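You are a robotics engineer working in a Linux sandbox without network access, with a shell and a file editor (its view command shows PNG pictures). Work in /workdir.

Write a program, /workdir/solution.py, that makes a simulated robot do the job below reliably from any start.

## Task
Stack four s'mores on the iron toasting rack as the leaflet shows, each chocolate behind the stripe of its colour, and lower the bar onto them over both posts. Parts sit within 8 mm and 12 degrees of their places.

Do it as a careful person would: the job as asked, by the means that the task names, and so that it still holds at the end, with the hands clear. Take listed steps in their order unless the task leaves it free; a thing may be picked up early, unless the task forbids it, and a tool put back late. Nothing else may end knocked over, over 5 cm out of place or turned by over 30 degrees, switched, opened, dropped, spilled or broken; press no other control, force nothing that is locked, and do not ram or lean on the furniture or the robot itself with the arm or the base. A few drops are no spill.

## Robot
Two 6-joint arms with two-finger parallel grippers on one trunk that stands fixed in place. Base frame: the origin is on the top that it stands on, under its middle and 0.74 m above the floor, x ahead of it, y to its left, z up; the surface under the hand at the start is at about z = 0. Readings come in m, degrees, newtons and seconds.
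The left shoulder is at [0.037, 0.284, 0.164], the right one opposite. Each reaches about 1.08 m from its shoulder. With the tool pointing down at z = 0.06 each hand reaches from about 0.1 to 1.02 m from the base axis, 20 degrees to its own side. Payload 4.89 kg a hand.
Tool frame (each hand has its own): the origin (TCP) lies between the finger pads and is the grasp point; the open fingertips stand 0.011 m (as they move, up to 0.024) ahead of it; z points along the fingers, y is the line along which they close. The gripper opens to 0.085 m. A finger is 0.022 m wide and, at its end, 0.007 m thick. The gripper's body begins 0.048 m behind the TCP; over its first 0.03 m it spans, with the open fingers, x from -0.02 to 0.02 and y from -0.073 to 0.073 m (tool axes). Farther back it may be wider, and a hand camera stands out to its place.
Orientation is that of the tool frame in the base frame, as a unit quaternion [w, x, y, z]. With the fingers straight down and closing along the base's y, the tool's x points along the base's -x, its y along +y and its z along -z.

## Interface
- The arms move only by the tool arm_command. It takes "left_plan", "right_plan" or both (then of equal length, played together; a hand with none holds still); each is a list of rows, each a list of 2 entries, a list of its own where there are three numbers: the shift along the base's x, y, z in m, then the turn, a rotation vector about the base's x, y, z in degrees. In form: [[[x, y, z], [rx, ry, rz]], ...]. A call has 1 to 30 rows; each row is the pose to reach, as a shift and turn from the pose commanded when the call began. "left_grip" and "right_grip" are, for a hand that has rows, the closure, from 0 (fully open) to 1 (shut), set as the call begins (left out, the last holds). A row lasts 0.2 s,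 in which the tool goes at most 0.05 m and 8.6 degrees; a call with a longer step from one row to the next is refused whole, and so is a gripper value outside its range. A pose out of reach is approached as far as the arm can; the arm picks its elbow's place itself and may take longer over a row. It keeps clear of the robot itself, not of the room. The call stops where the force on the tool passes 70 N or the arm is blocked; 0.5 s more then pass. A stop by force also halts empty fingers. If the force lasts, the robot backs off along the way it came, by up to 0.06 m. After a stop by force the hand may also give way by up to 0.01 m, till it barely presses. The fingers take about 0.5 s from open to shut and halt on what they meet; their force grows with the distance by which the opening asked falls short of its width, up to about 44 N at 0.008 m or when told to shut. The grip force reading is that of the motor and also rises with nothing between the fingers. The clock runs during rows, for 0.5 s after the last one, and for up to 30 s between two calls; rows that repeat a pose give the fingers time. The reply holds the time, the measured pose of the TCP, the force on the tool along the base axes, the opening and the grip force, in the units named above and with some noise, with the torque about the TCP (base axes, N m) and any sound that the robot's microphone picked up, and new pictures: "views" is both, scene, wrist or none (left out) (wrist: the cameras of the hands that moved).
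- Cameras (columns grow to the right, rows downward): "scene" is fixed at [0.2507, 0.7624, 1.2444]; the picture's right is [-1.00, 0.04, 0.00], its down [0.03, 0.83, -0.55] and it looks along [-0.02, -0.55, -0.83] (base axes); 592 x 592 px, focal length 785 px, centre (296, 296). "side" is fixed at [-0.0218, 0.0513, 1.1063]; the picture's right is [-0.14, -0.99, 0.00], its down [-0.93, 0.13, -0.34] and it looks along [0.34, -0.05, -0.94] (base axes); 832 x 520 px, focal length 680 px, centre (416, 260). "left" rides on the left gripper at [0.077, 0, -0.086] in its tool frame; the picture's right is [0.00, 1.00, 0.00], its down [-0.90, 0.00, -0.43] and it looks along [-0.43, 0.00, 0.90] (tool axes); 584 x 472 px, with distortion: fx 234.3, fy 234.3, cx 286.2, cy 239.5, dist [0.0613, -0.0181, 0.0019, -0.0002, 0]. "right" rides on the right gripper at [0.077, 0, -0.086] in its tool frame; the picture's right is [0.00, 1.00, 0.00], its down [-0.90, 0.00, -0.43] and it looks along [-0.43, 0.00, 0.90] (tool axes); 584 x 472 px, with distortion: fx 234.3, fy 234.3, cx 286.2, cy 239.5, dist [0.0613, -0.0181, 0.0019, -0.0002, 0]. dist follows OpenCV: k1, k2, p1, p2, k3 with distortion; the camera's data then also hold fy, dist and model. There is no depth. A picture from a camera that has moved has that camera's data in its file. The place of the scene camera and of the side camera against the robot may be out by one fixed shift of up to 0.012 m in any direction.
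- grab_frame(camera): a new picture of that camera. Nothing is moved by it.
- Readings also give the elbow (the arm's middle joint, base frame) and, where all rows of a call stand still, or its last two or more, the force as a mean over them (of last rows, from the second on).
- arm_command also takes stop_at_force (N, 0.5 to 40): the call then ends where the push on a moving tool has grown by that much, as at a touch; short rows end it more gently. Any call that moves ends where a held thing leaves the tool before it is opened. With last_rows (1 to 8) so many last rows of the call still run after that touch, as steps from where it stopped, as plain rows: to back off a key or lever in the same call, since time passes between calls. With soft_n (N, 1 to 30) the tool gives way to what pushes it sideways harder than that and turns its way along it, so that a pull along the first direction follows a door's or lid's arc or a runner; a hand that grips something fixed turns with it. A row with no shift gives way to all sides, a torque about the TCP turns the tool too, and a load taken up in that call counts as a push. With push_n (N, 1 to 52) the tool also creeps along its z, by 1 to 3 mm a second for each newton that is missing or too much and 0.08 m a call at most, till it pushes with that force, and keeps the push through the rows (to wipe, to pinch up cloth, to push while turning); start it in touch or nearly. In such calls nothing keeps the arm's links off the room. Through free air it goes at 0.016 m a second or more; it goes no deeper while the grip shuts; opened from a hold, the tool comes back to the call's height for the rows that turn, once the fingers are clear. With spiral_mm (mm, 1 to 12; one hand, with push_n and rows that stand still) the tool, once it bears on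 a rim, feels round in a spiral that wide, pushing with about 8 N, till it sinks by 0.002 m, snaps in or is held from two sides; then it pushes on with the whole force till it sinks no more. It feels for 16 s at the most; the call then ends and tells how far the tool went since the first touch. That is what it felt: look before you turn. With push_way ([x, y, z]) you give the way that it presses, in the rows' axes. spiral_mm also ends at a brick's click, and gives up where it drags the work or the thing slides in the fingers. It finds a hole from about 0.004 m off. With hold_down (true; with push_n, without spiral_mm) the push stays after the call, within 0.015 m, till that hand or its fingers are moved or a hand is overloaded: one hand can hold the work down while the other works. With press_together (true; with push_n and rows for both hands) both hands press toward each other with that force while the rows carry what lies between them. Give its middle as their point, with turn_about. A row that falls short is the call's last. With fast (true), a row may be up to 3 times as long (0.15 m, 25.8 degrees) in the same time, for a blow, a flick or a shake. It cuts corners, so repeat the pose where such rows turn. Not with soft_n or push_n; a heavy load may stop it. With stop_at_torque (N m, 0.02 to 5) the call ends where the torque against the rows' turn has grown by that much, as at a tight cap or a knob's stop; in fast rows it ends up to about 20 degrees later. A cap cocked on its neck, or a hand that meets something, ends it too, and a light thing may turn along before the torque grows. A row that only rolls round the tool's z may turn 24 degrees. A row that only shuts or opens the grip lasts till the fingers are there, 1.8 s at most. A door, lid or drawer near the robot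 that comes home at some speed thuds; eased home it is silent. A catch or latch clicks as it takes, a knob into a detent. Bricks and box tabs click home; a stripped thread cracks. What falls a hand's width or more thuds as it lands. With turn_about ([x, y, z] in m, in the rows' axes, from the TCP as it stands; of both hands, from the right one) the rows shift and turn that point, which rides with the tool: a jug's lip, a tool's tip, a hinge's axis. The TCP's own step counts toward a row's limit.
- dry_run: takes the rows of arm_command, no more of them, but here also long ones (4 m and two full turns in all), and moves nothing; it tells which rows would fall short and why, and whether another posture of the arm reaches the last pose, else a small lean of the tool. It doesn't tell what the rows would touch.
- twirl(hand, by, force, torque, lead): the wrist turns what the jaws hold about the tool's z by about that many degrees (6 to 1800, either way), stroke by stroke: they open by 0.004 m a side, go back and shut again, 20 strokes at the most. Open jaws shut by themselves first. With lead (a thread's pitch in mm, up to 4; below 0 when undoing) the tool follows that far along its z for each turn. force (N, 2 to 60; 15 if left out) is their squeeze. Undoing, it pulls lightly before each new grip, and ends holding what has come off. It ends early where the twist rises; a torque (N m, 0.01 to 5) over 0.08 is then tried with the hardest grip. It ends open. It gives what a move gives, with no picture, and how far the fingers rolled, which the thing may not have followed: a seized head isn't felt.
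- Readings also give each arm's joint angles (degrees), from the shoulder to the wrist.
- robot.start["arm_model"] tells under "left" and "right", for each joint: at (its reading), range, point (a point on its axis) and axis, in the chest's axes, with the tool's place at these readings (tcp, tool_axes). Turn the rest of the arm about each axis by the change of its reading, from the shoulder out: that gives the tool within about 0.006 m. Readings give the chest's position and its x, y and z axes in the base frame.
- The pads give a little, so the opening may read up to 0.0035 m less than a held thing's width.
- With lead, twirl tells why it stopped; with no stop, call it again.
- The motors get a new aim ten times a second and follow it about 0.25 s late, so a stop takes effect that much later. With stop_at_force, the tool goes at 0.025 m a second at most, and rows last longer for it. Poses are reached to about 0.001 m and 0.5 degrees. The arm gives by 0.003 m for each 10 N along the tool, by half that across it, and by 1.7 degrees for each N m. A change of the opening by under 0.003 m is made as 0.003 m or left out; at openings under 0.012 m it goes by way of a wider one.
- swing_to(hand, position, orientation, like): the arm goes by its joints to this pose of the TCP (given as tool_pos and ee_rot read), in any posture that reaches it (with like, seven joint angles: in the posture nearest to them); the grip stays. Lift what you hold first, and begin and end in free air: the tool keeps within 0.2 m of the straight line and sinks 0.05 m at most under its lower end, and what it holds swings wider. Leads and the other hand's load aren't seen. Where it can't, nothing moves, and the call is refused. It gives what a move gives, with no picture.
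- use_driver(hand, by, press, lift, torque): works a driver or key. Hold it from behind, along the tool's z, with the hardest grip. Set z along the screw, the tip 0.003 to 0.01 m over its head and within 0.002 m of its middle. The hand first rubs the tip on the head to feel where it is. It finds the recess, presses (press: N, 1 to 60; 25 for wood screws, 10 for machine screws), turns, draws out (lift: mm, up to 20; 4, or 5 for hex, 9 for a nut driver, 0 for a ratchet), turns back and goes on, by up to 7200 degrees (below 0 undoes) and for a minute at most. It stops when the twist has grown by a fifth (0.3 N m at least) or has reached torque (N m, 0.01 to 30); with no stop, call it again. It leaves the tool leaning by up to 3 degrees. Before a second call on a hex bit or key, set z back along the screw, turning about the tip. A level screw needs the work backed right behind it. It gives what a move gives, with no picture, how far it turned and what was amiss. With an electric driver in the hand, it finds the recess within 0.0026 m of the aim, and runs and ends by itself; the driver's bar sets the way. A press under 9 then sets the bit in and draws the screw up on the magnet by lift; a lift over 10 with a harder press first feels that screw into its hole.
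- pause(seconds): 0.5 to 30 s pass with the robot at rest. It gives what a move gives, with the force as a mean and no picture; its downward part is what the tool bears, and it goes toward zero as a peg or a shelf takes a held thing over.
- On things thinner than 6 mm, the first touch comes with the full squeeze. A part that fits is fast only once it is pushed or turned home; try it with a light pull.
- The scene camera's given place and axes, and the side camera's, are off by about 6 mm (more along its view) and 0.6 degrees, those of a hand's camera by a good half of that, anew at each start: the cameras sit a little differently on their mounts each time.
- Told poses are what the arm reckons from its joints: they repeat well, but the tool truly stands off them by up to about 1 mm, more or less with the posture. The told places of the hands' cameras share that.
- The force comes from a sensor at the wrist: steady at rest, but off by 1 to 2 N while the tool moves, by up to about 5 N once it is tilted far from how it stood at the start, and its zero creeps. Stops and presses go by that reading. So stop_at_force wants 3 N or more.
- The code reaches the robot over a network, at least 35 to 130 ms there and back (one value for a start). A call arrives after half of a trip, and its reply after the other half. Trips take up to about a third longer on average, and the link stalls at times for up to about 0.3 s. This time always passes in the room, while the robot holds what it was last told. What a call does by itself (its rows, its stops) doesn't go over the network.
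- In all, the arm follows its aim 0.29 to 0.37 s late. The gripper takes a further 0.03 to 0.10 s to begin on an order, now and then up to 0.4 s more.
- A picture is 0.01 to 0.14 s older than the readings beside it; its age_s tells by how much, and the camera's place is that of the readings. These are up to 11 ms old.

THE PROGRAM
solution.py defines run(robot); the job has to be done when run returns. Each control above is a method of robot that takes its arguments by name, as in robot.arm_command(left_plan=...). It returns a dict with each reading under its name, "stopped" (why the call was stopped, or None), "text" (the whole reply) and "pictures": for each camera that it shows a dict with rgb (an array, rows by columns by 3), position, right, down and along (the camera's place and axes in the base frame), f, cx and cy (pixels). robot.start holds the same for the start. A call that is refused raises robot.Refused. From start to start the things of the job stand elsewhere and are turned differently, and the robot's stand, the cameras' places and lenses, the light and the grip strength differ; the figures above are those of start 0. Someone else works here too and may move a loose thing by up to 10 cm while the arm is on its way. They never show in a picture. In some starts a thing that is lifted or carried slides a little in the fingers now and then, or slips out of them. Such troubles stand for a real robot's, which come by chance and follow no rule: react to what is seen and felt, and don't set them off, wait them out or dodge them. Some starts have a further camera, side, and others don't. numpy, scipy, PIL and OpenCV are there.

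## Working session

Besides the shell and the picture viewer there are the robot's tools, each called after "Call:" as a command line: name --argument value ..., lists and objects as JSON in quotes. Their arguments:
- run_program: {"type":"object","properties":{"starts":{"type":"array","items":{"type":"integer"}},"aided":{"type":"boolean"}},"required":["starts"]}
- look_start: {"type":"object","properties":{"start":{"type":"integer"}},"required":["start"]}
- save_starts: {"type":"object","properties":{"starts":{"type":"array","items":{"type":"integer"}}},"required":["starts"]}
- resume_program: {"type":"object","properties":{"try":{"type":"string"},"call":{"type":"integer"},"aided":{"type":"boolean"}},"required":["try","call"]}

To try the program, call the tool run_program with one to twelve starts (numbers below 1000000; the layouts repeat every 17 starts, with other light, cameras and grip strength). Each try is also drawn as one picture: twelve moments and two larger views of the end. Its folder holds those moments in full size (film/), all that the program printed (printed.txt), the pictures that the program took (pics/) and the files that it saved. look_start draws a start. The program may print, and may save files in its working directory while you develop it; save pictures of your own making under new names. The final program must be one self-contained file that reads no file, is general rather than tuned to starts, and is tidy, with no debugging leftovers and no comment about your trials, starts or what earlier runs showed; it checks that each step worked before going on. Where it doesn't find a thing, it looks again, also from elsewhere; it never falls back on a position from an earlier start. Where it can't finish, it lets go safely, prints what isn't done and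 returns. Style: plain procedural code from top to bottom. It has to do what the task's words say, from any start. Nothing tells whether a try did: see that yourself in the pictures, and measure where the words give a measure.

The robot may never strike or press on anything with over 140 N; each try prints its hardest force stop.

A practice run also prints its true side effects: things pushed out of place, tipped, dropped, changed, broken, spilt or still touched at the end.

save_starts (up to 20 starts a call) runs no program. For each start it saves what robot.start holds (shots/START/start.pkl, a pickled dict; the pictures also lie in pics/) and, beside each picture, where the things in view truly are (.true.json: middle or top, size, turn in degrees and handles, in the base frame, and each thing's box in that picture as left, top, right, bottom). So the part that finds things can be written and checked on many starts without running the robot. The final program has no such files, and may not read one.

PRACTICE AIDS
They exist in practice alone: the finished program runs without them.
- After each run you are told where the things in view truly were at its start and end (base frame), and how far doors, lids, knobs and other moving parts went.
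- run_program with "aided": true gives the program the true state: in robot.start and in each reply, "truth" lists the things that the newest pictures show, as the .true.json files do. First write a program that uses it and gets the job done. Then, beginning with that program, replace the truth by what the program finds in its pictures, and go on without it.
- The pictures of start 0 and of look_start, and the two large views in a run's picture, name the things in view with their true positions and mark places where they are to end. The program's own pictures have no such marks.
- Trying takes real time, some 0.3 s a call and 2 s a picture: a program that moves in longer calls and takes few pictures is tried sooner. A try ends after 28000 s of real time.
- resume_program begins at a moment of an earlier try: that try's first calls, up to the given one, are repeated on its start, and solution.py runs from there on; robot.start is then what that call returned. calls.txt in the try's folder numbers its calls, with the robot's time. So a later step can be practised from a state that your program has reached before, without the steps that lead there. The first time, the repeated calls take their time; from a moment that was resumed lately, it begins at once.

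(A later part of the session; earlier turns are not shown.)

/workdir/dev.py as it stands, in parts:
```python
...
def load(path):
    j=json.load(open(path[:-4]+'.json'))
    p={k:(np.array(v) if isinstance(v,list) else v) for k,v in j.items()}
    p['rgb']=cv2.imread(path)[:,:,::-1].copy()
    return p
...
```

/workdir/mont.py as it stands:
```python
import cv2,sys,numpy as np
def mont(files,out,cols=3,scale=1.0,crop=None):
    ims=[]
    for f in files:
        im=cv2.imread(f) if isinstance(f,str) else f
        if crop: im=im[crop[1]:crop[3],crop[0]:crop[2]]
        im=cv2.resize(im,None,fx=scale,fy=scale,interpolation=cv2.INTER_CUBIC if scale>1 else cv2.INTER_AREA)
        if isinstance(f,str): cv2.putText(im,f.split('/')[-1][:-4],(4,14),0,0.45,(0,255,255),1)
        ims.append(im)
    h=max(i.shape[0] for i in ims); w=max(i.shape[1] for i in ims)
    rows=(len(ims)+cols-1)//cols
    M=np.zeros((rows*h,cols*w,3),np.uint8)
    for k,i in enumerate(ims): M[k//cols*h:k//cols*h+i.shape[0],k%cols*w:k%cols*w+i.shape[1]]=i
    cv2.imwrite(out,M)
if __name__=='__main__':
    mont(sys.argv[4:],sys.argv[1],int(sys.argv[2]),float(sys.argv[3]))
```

Call:
run_program --starts '[34,35,37,39,41,43,44,47,48,49]' --aided true

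```text
start 34: the program ran to its end; ended at 79 s after 32 calls; force stops 0; side effects: none; picture: runs/006_start34/film.png
truly, at the start (base frame, m): iron toasting rack middle [0.254, -0.007, 0.038], turned -90.0 degrees; graham cracker middle [0.341, 0.271, 0.018], turned -92.0 degrees; graham cracker middle [0.338, 0.362, 0.018], turned -94.0 degrees; graham cracker middle [0.26, 0.283, 0.018], turned -88.0 degrees; graham cracker middle [0.261, 0.372, 0.018], turned -94.0 degrees; graham cracker middle [0.34, -0.267, 0.018], turned -84.0 degrees; graham cracker middle [0.337, -0.372, 0.018], turned -88.0 degrees; graham cracker middle [0.253, -0.28, 0.018], turned -93.0 degrees; graham cracker middle [0.255, -0.362, 0.018], turned -88.0 degrees; milk chocolate square middle [0.435, 0.12, 0.019], turned -90.0 degrees; white chocolate square middle [0.432, 0.28, 0.019], turned -89.0 degrees; milk chocolate square middle [0.435, 0.193, 0.019], turned -90.0 degrees; white chocolate square middle [0.433, 0.336, 0.019], turned -87.0 degrees; marshmallow middle [0.158, -0.08, 0.015], turned 146.0 degrees; marshmallow middle [0.438, -0.06, 0.015], turned -95.0 degrees; marshmallow middle [0.53, -0.433, 0.015], turned 53.0 degrees
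truly, at the end (base frame, m): iron toasting rack middle [0.254, -0.007, 0.038], turned -90.0 degrees; graham cracker middle [0.341, 0.271, 0.018], turned -92.0 degrees; graham cracker middle [0.338, 0.362, 0.018], turned -94.0 degrees; graham cracker middle [0.26, 0.283, 0.018], turned -88.0 degrees; graham cracker middle [0.261, 0.372, 0.018], turned -94.0 degrees; graham cracker middle [0.34, -0.267, 0.018], turned -84.0 degrees; graham cracker middle [0.337, -0.372, 0.018], turned -88.0 degrees; graham cracker middle [0.253, -0.28, 0.018], turned -93.0 degrees; graham cracker middle [0.255, -0.362, 0.018], turned -88.0 degrees; milk chocolate square middle [0.435, 0.12, 0.019], turned -90.0 degrees; white chocolate square middle [0.432, 0.28, 0.019], turned -89.0 degrees; milk chocolate square middle [0.435, 0.193, 0.019], turned -90.0 degrees; white chocolate square middle [0.433, 0.336, 0.019], turned -87.0 degrees; marshmallow middle [0.158, -0.08, 0.015], turned 146.0 degrees; marshmallow middle [0.438, -0.06, 0.015], turned -95.0 degrees; marshmallow middle [0.53, -0.433, 0.015], turned 53.0 degrees

start 35: the program ran to its end; ended at 75 s after 32 calls; force stops 0; side effects: none; picture: runs/006_start35/film.png
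truly, at the start (base frame, m): iron toasting rack middle [0.229, -0.002, 0.038], turned -103.0 degrees; graham cracker middle [0.341, 0.273, 0.018], turned -99.0 degrees; graham cracker middle [0.341, 0.359, 0.018], turned -89.0 degrees; graham cracker middle [0.248, 0.282, 0.018], turned -93.0 degrees; graham cracker middle [0.261, 0.37, 0.018], turned -89.0 degrees; graham cracker middle [0.341, -0.271, 0.018], turned -92.0 degrees; graham cracker middle [0.348, -0.35, 0.018], turned -88.0 degrees; graham cracker middle [0.253, -0.271, 0.018], turned -88.0 degrees; graham cracker middle [0.271, -0.366, 0.018], turned -96.0 degrees; milk chocolate square middle [0.435, 0.12, 0.019], turned -90.0 degrees; white chocolate square middle [0.435, 0.267, 0.019], turned -90.0 degrees; milk chocolate square middle [0.437, 0.201, 0.019], turned -86.0 degrees; white chocolate square middle [0.436, 0.329, 0.019], turned -87.0 degrees; marshmallow middle [0.451, 0.042, 0.015], turned -178.0 degrees; marshmallow middle [0.441, -0.471, 0.015], turned -35.0 degrees; marshmallow middle [0.457, -0.046, 0.015], turned -160.0 degrees
truly, at the end (base frame, m): iron toasting rack middle [0.229, -0.002, 0.038], turned -103.0 degrees; graham cracker middle [0.341, 0.273, 0.018], turned -99.0 degrees; graham cracker middle [0.341, 0.359, 0.018], turned -89.0 degrees; graham cracker middle [0.248, 0.282, 0.018], turned -93.0 degrees; graham cracker middle [0.261, 0.37, 0.018], turned -89.0 degrees; graham cracker middle [0.341, -0.271, 0.018], turned -92.0 degrees; graham cracker middle [0.348, -0.35, 0.018], turned -88.0 degrees; graham cracker middle [0.253, -0.271, 0.018], turned -88.0 degrees; graham cracker middle [0.271, -0.366, 0.018], turned -96.0 degrees; milk chocolate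 square middle [0.435, 0.12, 0.019], turned -90.0 degrees; white chocolate square middle [0.435, 0.267, 0.019], turned -90.0 degrees; milk chocolate square middle [0.437, 0.201, 0.019], turned -86.0 degrees; white chocolate square middle [0.436, 0.329, 0.019], turned -87.0 degrees; marshmallow middle [0.451, 0.042, 0.015], turned -178.0 degrees; marshmallow middle [0.441, -0.471, 0.015], turned -35.0 degrees; marshmallow middle [0.457, -0.046, 0.015], turned -160.0 degrees

start 37: the program ran to its end; ended at 78 s after 32 calls; force stops 0; side effects: none; picture: runs/006_start37/film.png
truly, at the start (base frame, m): iron toasting rack middle [0.283, -0.019, 0.038], turned -90.0 degrees; graham cracker middle [0.346, 0.284, 0.018], turned -96.0 degrees; graham cracker middle [0.348, 0.36, 0.018], turned -90.0 degrees; graham cracker middle [0.25, 0.267, 0.018], turned -93.0 degrees; graham cracker middle [0.262, 0.364, 0.018], turned -94.0 degrees; graham cracker middle [0.341, -0.271, 0.018], turned -92.0 degrees; graham cracker middle [0.339, -0.361, 0.018], turned -85.0 degrees; graham cracker middle [0.259, -0.263, 0.018], turned -95.0 degrees; graham cracker middle [0.247, -0.349, 0.018], turned -90.0 degrees; milk chocolate square middle [0.435, 0.12, 0.019], turned -90.0 degrees; white chocolate square middle [0.435, 0.28, 0.019], turned -95.0 degrees; milk chocolate square middle [0.436, 0.201, 0.019], turned -94.0 degrees; white chocolate square middle [0.435, 0.34, 0.019], turned -90.0 degrees; marshmallow middle [0.43, 0.025, 0.015], turned 9.0 degrees; marshmallow middle [0.158, -0.23, 0.015], turned 74.0 degrees; marshmallow middle [0.477, -0.15, 0.019], turned -174.0 degrees
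truly, at the end (base frame, m): iron toasting rack middle [0.283, -0.019, 0.038], turned -90.0 degrees; graham cracker middle [0.346, 0.284, 0.018], turned -96.0 degrees; graham cracker middle [0.348, 0.36, 0.018], turned -90.0 degrees; graham cracker middle [0.25, 0.267, 0.018], turned -93.0 degrees; graham cracker middle [0.262, 0.364, 0.018], turned -94.0 degrees; graham cracker middle [0.341, -0.271, 0.018], turned -92.0 degrees; graham cracker middle [0.339, -0.361, 0.018], turned -85.0 degrees; graham cracker middle [0.259, -0.263, 0.018], turned -95.0 degrees; graham cracker middle [0.247, -0.349, 0.018], turned -90.0 degrees; milk chocolate square middle [0.435, 0.12, 0.019], turned -90.0 degrees; white chocolate square middle [0.435, 0.28, 0.019], turned -95.0 degrees; milk chocolate square middle [0.436, 0.201, 0.019], turned -94.0 degrees; white chocolate square middle [0.435, 0.34, 0.019], turned -90.0 degrees; marshmallow middle [0.43, 0.025, 0.015], turned 9.0 degrees; marshmallow middle [0.158, -0.23, 0.015], turned 74.0 degrees; marshmallow middle [0.477, -0.15, 0.019], turned -174.0 degrees

start 39: the program ran to its end; ended at 79 s after 32 calls; force stops 0; side effects: none; picture: runs/006_start39/film.png
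truly, at the start (base frame, m): iron toasting rack middle [0.167, 0.051, 0.038], turned -105.0 degrees; graham cracker middle [0.339, 0.331, 0.018], turned -92.0 degrees; graham cracker middle [0.341, 0.408, 0.018], turned -87.0 degrees; graham cracker middle [0.253, 0.321, 0.018], turned -88.0 degrees; graham cracker middle [0.251, 0.409, 0.018], turned -97.0 degrees; graham cracker middle [0.348, -0.232, 0.018], turned -95.0 degrees; graham cracker middle [0.341, -0.309, 0.018], turned -89.0 degrees; graham cracker middle [0.247, -0.227, 0.018], turned -83.0 degrees; graham cracker middle [0.246, -0.306, 0.018], turned -94.0 degrees; milk chocolate square middle [0.435, 0.171, 0.019], turned -90.0 degrees; white chocolate square middle [0.435, 0.317, 0.019], turned -90.0 degrees; milk chocolate square middle [0.435, 0.244, 0.019], turned -90.0 degrees; white chocolate square middle [0.435, 0.39, 0.019], turned -90.0 degrees; marshmallow middle [0.448, -0.219, 0.023], turned -20.0 degrees; marshmallow middle [0.497, -0.023, 0.015], turned 50.0 degrees; marshmallow middle [0.455, 0.063, 0.015], turned 36.0 degrees
truly, at the end (base frame, m): iron toasting rack middle [0.167, 0.051, 0.038], turned -105.0 degrees; graham cracker middle [0.339, 0.331, 0.018], turned -92.0 degrees; graham cracker middle [0.341, 0.408, 0.018], turned -87.0 degrees; graham cracker middle [0.253, 0.321, 0.018], turned -88.0 degrees; graham cracker middle [0.251, 0.409, 0.018], turned -97.0 degrees; graham cracker middle [0.348, -0.232, 0.018], turned -95.0 degrees; graham cracker middle [0.341, -0.309, 0.018], turned -89.0 degrees; graham cracker middle [0.247, -0.227, 0.018], turned -83.0 degrees; graham cracker middle [0.246, -0.306, 0.018], turned -94.0 degrees; milk chocolate square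 middle [0.435, 0.171, 0.019], turned -90.0 degrees; white chocolate square middle [0.435, 0.317, 0.019], turned -90.0 degrees; milk chocolate square middle [0.435, 0.244, 0.019], turned -90.0 degrees; white chocolate square middle [0.435, 0.39, 0.019], turned -90.0 degrees; marshmallow middle [0.448, -0.219, 0.023], turned -20.0 degrees; marshmallow middle [0.497, -0.023, 0.015], turned 50.0 degrees; marshmallow middle [0.455, 0.063, 0.015], turned 36.0 degrees

start 41: the program ran to its end; ended at 75 s after 32 calls; force stops 0; side effects: none; picture: runs/006_start41/film.png
truly, at the start (base frame, m): iron toasting rack middle [0.152, -0.021, 0.038], turned 78.0 degrees; graham cracker middle [0.344, 0.272, 0.018], turned -85.0 degrees; graham cracker middle [0.333, 0.359, 0.018], turned -87.0 degrees; graham cracker middle [0.249, 0.277, 0.018], turned -91.0 degrees; graham cracker middle [0.249, 0.352, 0.018], turned -94.0 degrees; graham cracker middle [0.338, -0.278, 0.018], turned -97.0 degrees; graham cracker middle [0.338, -0.369, 0.018], turned -97.0 degrees; graham cracker middle [0.248, -0.284, 0.018], turned -82.0 degrees; graham cracker middle [0.261, -0.372, 0.018], turned -88.0 degrees; milk chocolate square middle [0.434, 0.137, 0.019], turned -87.0 degrees; white chocolate square middle [0.435, 0.267, 0.019], turned -90.0 degrees; milk chocolate square middle [0.435, 0.193, 0.019], turned -90.0 degrees; white chocolate square middle [0.433, 0.332, 0.019], turned -89.0 degrees; marshmallow middle [0.494, -0.31, 0.016], turned 87.0 degrees; marshmallow middle [0.421, -0.009, 0.015], turned 14.0 degrees; marshmallow middle [0.479, -0.017, 0.015], turned 51.0 degrees
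truly, at the end (base frame, m): iron toasting rack middle [0.152, -0.021, 0.038], turned 78.0 degrees; graham cracker middle [0.344, 0.272, 0.018], turned -85.0 degrees; graham cracker middle [0.333, 0.359, 0.018], turned -87.0 degrees; graham cracker middle [0.249, 0.277, 0.018], turned -91.0 degrees; graham cracker middle [0.249, 0.352, 0.018], turned -94.0 degrees; graham cracker middle [0.338, -0.278, 0.018], turned -97.0 degrees; graham cracker middle [0.338, -0.369, 0.018], turned -97.0 degrees; graham cracker middle [0.248, -0.284, 0.018], turned -82.0 degrees; graham cracker middle [0.261, -0.372, 0.018], turned -88.0 degrees; milk chocolate square middle [0.434, 0.137, 0.019], turned -87.0 degrees; white chocolate square middle [0.435, 0.267, 0.019], turned -90.0 degrees; milk chocolate square middle [0.435, 0.193, 0.019], turned -90.0 degrees; white chocolate square middle [0.433, 0.332, 0.019], turned -89.0 degrees; marshmallow middle [0.494, -0.31, 0.016], turned 87.0 degrees; marshmallow middle [0.421, -0.009, 0.015], turned 14.0 degrees; marshmallow middle [0.479, -0.017, 0.015], turned 51.0 degrees

start 43: the program ran to its end; ended at 76 s after 32 calls; force stops 0; side effects: none; picture: runs/006_start43/film.png
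truly, at the start (base frame, m): iron toasting rack middle [0.251, 0.204, 0.038], turned -86.0 degrees; graham cracker middle [0.347, 0.464, 0.018], turned -91.0 degrees; graham cracker middle [0.335, 0.55, 0.018], turned -84.0 degrees; graham cracker middle [0.258, 0.471, 0.018], turned -79.0 degrees; graham cracker middle [0.251, 0.56, 0.018], turned -85.0 degrees; graham cracker middle [0.337, -0.06, 0.018], turned -84.0 degrees; graham cracker middle [0.334, -0.16, 0.018], turned -85.0 degrees; graham cracker middle [0.253, -0.071, 0.018], turned -88.0 degrees; graham cracker middle [0.248, -0.165, 0.018], turned -95.0 degrees; milk chocolate square middle [0.435, 0.321, 0.019], turned -90.0 degrees; white chocolate square middle [0.434, 0.478, 0.019], turned -90.0 degrees; milk chocolate square middle [0.434, 0.398, 0.019], turned -86.0 degrees; white chocolate square middle [0.433, 0.535, 0.019], turned -90.0 degrees; marshmallow middle [0.426, 0.199, 0.015], turned 13.0 degrees; marshmallow middle [0.353, -0.256, 0.015], turned -74.0 degrees; marshmallow middle [0.556, -0.164, 0.015], turned -90.0 degrees
truly, at the end (base frame, m): iron toasting rack middle [0.251, 0.204, 0.038], turned -86.0 degrees; graham cracker middle [0.347, 0.464, 0.018], turned -91.0 degrees; graham cracker middle [0.335, 0.55, 0.018], turned -84.0 degrees; graham cracker middle [0.258, 0.471, 0.018], turned -79.0 degrees; graham cracker middle [0.251, 0.56, 0.018], turned -85.0 degrees; graham cracker middle [0.337, -0.06, 0.018], turned -84.0 degrees; graham cracker middle [0.334, -0.16, 0.018], turned -85.0 degrees; graham cracker middle [0.253, -0.071, 0.018], turned -88.0 degrees; graham cracker middle [0.248, -0.165, 0.018], turned -95.0 degrees; milk chocolate square middle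 [0.435, 0.321, 0.019], turned -90.0 degrees; white chocolate square middle [0.434, 0.478, 0.019], turned -90.0 degrees; milk chocolate square middle [0.434, 0.398, 0.019], turned -86.0 degrees; white chocolate square middle [0.433, 0.535, 0.019], turned -90.0 degrees; marshmallow middle [0.426, 0.199, 0.015], turned 13.0 degrees; marshmallow middle [0.353, -0.256, 0.015], turned -74.0 degrees; marshmallow middle [0.556, -0.164, 0.015], turned -90.0 degrees

start 44: the program ran to its end; ended at 79 s after 32 calls; force stops 0; side effects: none; picture: runs/006_start44/film.png
truly, at the start (base frame, m): iron toasting rack middle [0.226, 0.043, 0.038], turned -90.0 degrees; graham cracker middle [0.295, 0.328, 0.018], turned -92.0 degrees; graham cracker middle [0.296, 0.416, 0.018], turned -95.0 degrees; graham cracker middle [0.201, 0.329, 0.018], turned -97.0 degrees; graham cracker middle [0.203, 0.409, 0.018], turned -91.0 degrees; graham cracker middle [0.293, -0.222, 0.018], turned -83.0 degrees; graham cracker middle [0.29, -0.301, 0.018], turned -81.0 degrees; graham cracker middle [0.199, -0.213, 0.018], turned -85.0 degrees; graham cracker middle [0.206, -0.306, 0.018], turned -94.0 degrees; milk chocolate square middle [0.385, 0.171, 0.019], turned -90.0 degrees; white chocolate square middle [0.385, 0.317, 0.019], turned -90.0 degrees; milk chocolate square middle [0.385, 0.244, 0.019], turned -90.0 degrees; white chocolate square middle [0.388, 0.38, 0.019], turned -89.0 degrees; marshmallow middle [0.133, -0.05, 0.015], turned 167.0 degrees; marshmallow middle [0.363, -0.291, 0.023], turned -31.0 degrees; marshmallow middle [0.394, 0.052, 0.015], turned 76.0 degrees
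truly, at the end (base frame, m): iron toasting rack middle [0.226, 0.043, 0.038], turned -90.0 degrees; graham cracker middle [0.295, 0.328, 0.018], turned -92.0 degrees; graham cracker middle [0.296, 0.416, 0.018], turned -95.0 degrees; graham cracker middle [0.201, 0.329, 0.018], turned -97.0 degrees; graham cracker middle [0.203, 0.409, 0.018], turned -91.0 degrees; graham cracker middle [0.293, -0.222, 0.018], turned -83.0 degrees; graham cracker middle [0.29, -0.301, 0.018], turned -81.0 degrees; graham cracker middle [0.199, -0.213, 0.018], turned -85.0 degrees; graham cracker middle [0.206, -0.306, 0.018], turned -94.0 degrees; milk chocolate square middle [0.385, 0.171, 0.019], turned -90.0 degrees; white chocolate square middle [0.385, 0.317, 0.019], turned -90.0 degrees; milk chocolate square middle [0.385, 0.244, 0.019], turned -90.0 degrees; white chocolate square middle [0.388, 0.38, 0.019], turned -89.0 degrees; marshmallow middle [0.133, -0.05, 0.015], turned 167.0 degrees; marshmallow middle [0.363, -0.291, 0.023], turned -31.0 degrees; marshmallow middle [0.394, 0.052, 0.015], turned 76.0 degrees

start 47: the program ran to its end; ended at 78 s after 32 calls; force stops 0; side effects: none; picture: runs/006_start47/film.png
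truly, at the start (base frame, m): iron toasting rack middle [0.198, -0.014, 0.038], turned -78.0 degrees; graham cracker middle [0.34, 0.277, 0.018], turned -94.0 degrees; graham cracker middle [0.341, 0.359, 0.018], turned -89.0 degrees; graham cracker middle [0.259, 0.274, 0.018], turned -93.0 degrees; graham cracker middle [0.257, 0.367, 0.018], turned -88.0 degrees; graham cracker middle [0.338, -0.273, 0.018], turned -88.0 degrees; graham cracker middle [0.342, -0.362, 0.018], turned -90.0 degrees; graham cracker middle [0.253, -0.283, 0.018], turned -82.0 degrees; graham cracker middle [0.253, -0.359, 0.018], turned -91.0 degrees; milk chocolate square middle [0.435, 0.12, 0.019], turned -90.0 degrees; white chocolate square middle [0.435, 0.267, 0.019], turned -90.0 degrees; milk chocolate square middle [0.435, 0.193, 0.019], turned -90.0 degrees; white chocolate square middle [0.435, 0.34, 0.019], turned -90.0 degrees; marshmallow middle [0.429, 0.022, 0.015], turned 21.0 degrees; marshmallow middle [0.525, -0.323, 0.015], turned 119.0 degrees; marshmallow middle [0.407, -0.035, 0.015], turned 101.0 degrees
truly, at the end (base frame, m): iron toasting rack middle [0.198, -0.014, 0.038], turned -78.0 degrees; graham cracker middle [0.34, 0.277, 0.018], turned -94.0 degrees; graham cracker middle [0.341, 0.359, 0.018], turned -89.0 degrees; graham cracker middle [0.259, 0.274, 0.018], turned -93.0 degrees; graham cracker middle [0.257, 0.367, 0.018], turned -88.0 degrees; graham cracker middle [0.338, -0.273, 0.018], turned -88.0 degrees; graham cracker middle [0.342, -0.362, 0.018], turned -90.0 degrees; graham cracker middle [0.253, -0.283, 0.018], turned -82.0 degrees; graham cracker middle [0.253, -0.359, 0.018], turned -91.0 degrees; milk chocolate square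 middle [0.435, 0.12, 0.019], turned -90.0 degrees; white chocolate square middle [0.435, 0.267, 0.019], turned -90.0 degrees; milk chocolate square middle [0.435, 0.193, 0.019], turned -90.0 degrees; white chocolate square middle [0.435, 0.34, 0.019], turned -90.0 degrees; marshmallow middle [0.429, 0.022, 0.015], turned 21.0 degrees; marshmallow middle [0.525, -0.323, 0.015], turned 119.0 degrees; marshmallow middle [0.407, -0.035, 0.015], turned 101.0 degrees

start 48: the program ran to its end; ended at 76 s after 32 calls; force stops 0; side effects: none; picture: runs/006_start48/film.png
truly, at the start (base frame, m): iron toasting rack middle [0.199, 0.07, 0.038], turned -65.0 degrees; graham cracker middle [0.343, 0.359, 0.018], turned -92.0 degrees; graham cracker middle [0.343, 0.465, 0.018], turned -82.0 degrees; graham cracker middle [0.253, 0.371, 0.018], turned -88.0 degrees; graham cracker middle [0.255, 0.456, 0.018], turned -86.0 degrees; graham cracker middle [0.332, -0.179, 0.018], turned -92.0 degrees; graham cracker middle [0.34, -0.259, 0.018], turned -90.0 degrees; graham cracker middle [0.255, -0.181, 0.018], turned -96.0 degrees; graham cracker middle [0.253, -0.259, 0.018], turned -91.0 degrees; milk chocolate square middle [0.435, 0.22, 0.019], turned -90.0 degrees; white chocolate square middle [0.435, 0.375, 0.019], turned -89.0 degrees; milk chocolate square middle [0.435, 0.287, 0.019], turned -92.0 degrees; white chocolate square middle [0.435, 0.44, 0.019], turned -90.0 degrees; marshmallow middle [0.43, -0.129, 0.023], turned -62.0 degrees; marshmallow middle [0.44, 0.099, 0.015], turned 108.0 degrees; marshmallow middle [0.505, -0.204, 0.015], turned 16.0 degrees
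truly, at the end (base frame, m): iron toasting rack middle [0.199, 0.07, 0.038], turned -65.0 degrees; graham cracker middle [0.343, 0.359, 0.018], turned -92.0 degrees; graham cracker middle [0.343, 0.465, 0.018], turned -82.0 degrees; graham cracker middle [0.253, 0.371, 0.018], turned -88.0 degrees; graham cracker middle [0.255, 0.456, 0.018], turned -86.0 degrees; graham cracker middle [0.332, -0.179, 0.018], turned -92.0 degrees; graham cracker middle [0.34, -0.259, 0.018], turned -90.0 degrees; graham cracker middle [0.255, -0.181, 0.018], turned -96.0 degrees; graham cracker middle [0.253, -0.259, 0.018], turned -91.0 degrees; milk chocolate square middle [0.435, 0.22, 0.019], turned -90.0 degrees; white chocolate square middle [0.435, 0.375, 0.019], turned -89.0 degrees; milk chocolate square middle [0.435, 0.287, 0.019], turned -92.0 degrees; white chocolate square middle [0.435, 0.44, 0.019], turned -90.0 degrees; marshmallow middle [0.43, -0.129, 0.023], turned -62.0 degrees; marshmallow middle [0.44, 0.099, 0.015], turned 108.0 degrees; marshmallow middle [0.505, -0.204, 0.015], turned 16.0 degrees

start 49: the program ran to its end; ended at 78 s after 32 calls; force stops 0; side effects: none; picture: runs/006_start49/film.png
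truly, at the start (base frame, m): iron toasting rack middle [0.221, -0.007, 0.038], turned -99.0 degrees; graham cracker middle [0.345, 0.279, 0.018], turned -95.0 degrees; graham cracker middle [0.332, 0.366, 0.018], turned -87.0 degrees; graham cracker middle [0.257, 0.275, 0.018], turned -82.0 degrees; graham cracker middle [0.247, 0.358, 0.018], turned -94.0 degrees; graham cracker middle [0.34, -0.273, 0.018], turned -89.0 degrees; graham cracker middle [0.341, -0.359, 0.018], turned -89.0 degrees; graham cracker middle [0.247, -0.282, 0.018], turned -86.0 degrees; graham cracker middle [0.251, -0.362, 0.018], turned -90.0 degrees; milk chocolate square middle [0.435, 0.121, 0.019], turned -90.0 degrees; white chocolate square middle [0.437, 0.271, 0.019], turned -95.0 degrees; milk chocolate square middle [0.435, 0.194, 0.019], turned -90.0 degrees; white chocolate square middle [0.433, 0.331, 0.019], turned -86.0 degrees; marshmallow middle [0.46, -0.021, 0.015], turned -20.0 degrees; marshmallow middle [0.512, -0.286, 0.015], turned 91.0 degrees; marshmallow middle [0.205, -0.473, 0.015], turned -42.0 degrees
truly, at the end (base frame, m): iron toasting rack middle [0.221, -0.007, 0.038], turned -99.0 degrees; graham cracker middle [0.345, 0.279, 0.018], turned -95.0 degrees; graham cracker middle [0.332, 0.366, 0.018], turned -87.0 degrees; graham cracker middle [0.257, 0.275, 0.018], turned -82.0 degrees; graham cracker middle [0.247, 0.358, 0.018], turned -94.0 degrees; graham cracker middle [0.34, -0.273, 0.018], turned -89.0 degrees; graham cracker middle [0.341, -0.359, 0.018], turned -89.0 degrees; graham cracker middle [0.247, -0.282, 0.018], turned -86.0 degrees; graham cracker middle [0.251, -0.362, 0.018], turned -90.0 degrees; milk chocolate square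 middle [0.435, 0.121, 0.019], turned -90.0 degrees; white chocolate square middle [0.437, 0.271, 0.019], turned -95.0 degrees; milk chocolate square middle [0.435, 0.194, 0.019], turned -90.0 degrees; white chocolate square middle [0.433, 0.331, 0.019], turned -86.0 degrees; marshmallow middle [0.46, -0.021, 0.015], turned -20.0 degrees; marshmallow middle [0.512, -0.286, 0.015], turned 91.0 degrees; marshmallow middle [0.205, -0.473, 0.015], turned -42.0 degrees
```

```bash
cd /workdir; grep . runs/006_start*/printed.txt; cat >> dev.py <<'E'
def runs():
    out=[]
    for f in sorted(glob.glob('/workdir/runs/00[56]_start*/log.pkl')):
        out.append((int(f.split('start')[1].split('/')[0]),f))
    return out
def getlog(f):
    st,L=pickle.load(open(f,'rb')); T={}
    for tag,h,S,p,tr in [('','','','',st['truth'])]+L:
        for t in tr:
            if not any(u['name']==t['name'] and np.linalg.norm(np.subtract(u['centre'],t['centre']))<0.01 for u in T.values()): T[len(T)]=t
    return st,L,list(T.values())
E
python3 - <<'E'
from dev import *
import mont
ims=[]
for s,f in runs():
    st,L,T=getlog(f)
    ims+= [L[0][3]['rgb'][:300,:,::-1],L[7][3]['rgb'][:300,:,::-1]]
    print(s,L[0][3]['dist'],L[1][3]['dist'],L[0][3]['cx'],L[1][3]['cy'],len(T))
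mont.mont(ims,'v/a.png',4,0.8)
E
```

```text
19 [ 0.0613 -0.0181  0.0019 -0.0002  0.    ] [ 0.0613 -0.0181  0.0019 -0.0002  0.    ] 286.2 239.5 16
24 [ 0.0613 -0.0181  0.0019 -0.0002  0.    ] [ 0.0613 -0.0181  0.0019 -0.0002  0.    ] 286.2 239.5 16
34 [ 0.0613 -0.0181  0.0019 -0.0002  0.    ] [ 0.0613 -0.0181  0.0019 -0.0002  0.    ] 286.2 239.5 16
35 [ 0.0613 -0.0181  0.0019 -0.0002  0.    ] [ 0.0613 -0.0181  0.0019 -0.0002  0.    ] 286.2 239.5 16
37 [ 0.0613 -0.0181  0.0019 -0.0002  0.    ] [ 0.0613 -0.0181  0.0019 -0.0002  0.    ] 286.2 239.5 16
39 [ 0.0613 -0.0181  0.0019 -0.0002  0.    ] [ 0.0613 -0.0181  0.0019 -0.0002  0.    ] 286.2 239.5 16
41 [ 0.0613 -0.0181  0.0019 -0.0002  0.    ] [ 0.0613 -0.0181  0.0019 -0.0002  0.    ] 286.2 239.5 16
43 [ 0.0613 -0.0181  0.0019 -0.0002  0.    ] [ 0.0613 -0.0181  0.0019 -0.0002  0.    ] 286.2 239.5 16
44 [ 0.0613 -0.0181  0.0019 -0.0002  0.    ] [ 0.0613 -0.0181  0.0019 -0.0002  0.    ] 286.2 239.5 16
47 [ 0.0613 -0.0181  0.0019 -0.0002  0.    ] [ 0.0613 -0.0181  0.0019 -0.0002  0.    ] 286.2 239.5 16
48 [ 0.0613 -0.0181  0.0019 -0.0002  0.    ] [ 0.0613 -0.0181  0.0019 -0.0002  0.    ] 286.2 239.5 16
49 [ 0.0613 -0.0181  0.0019 -0.0002  0.    ] [ 0.0613 -0.0181  0.0019 -0.0002  0.    ] 286.2 239.5 16
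```

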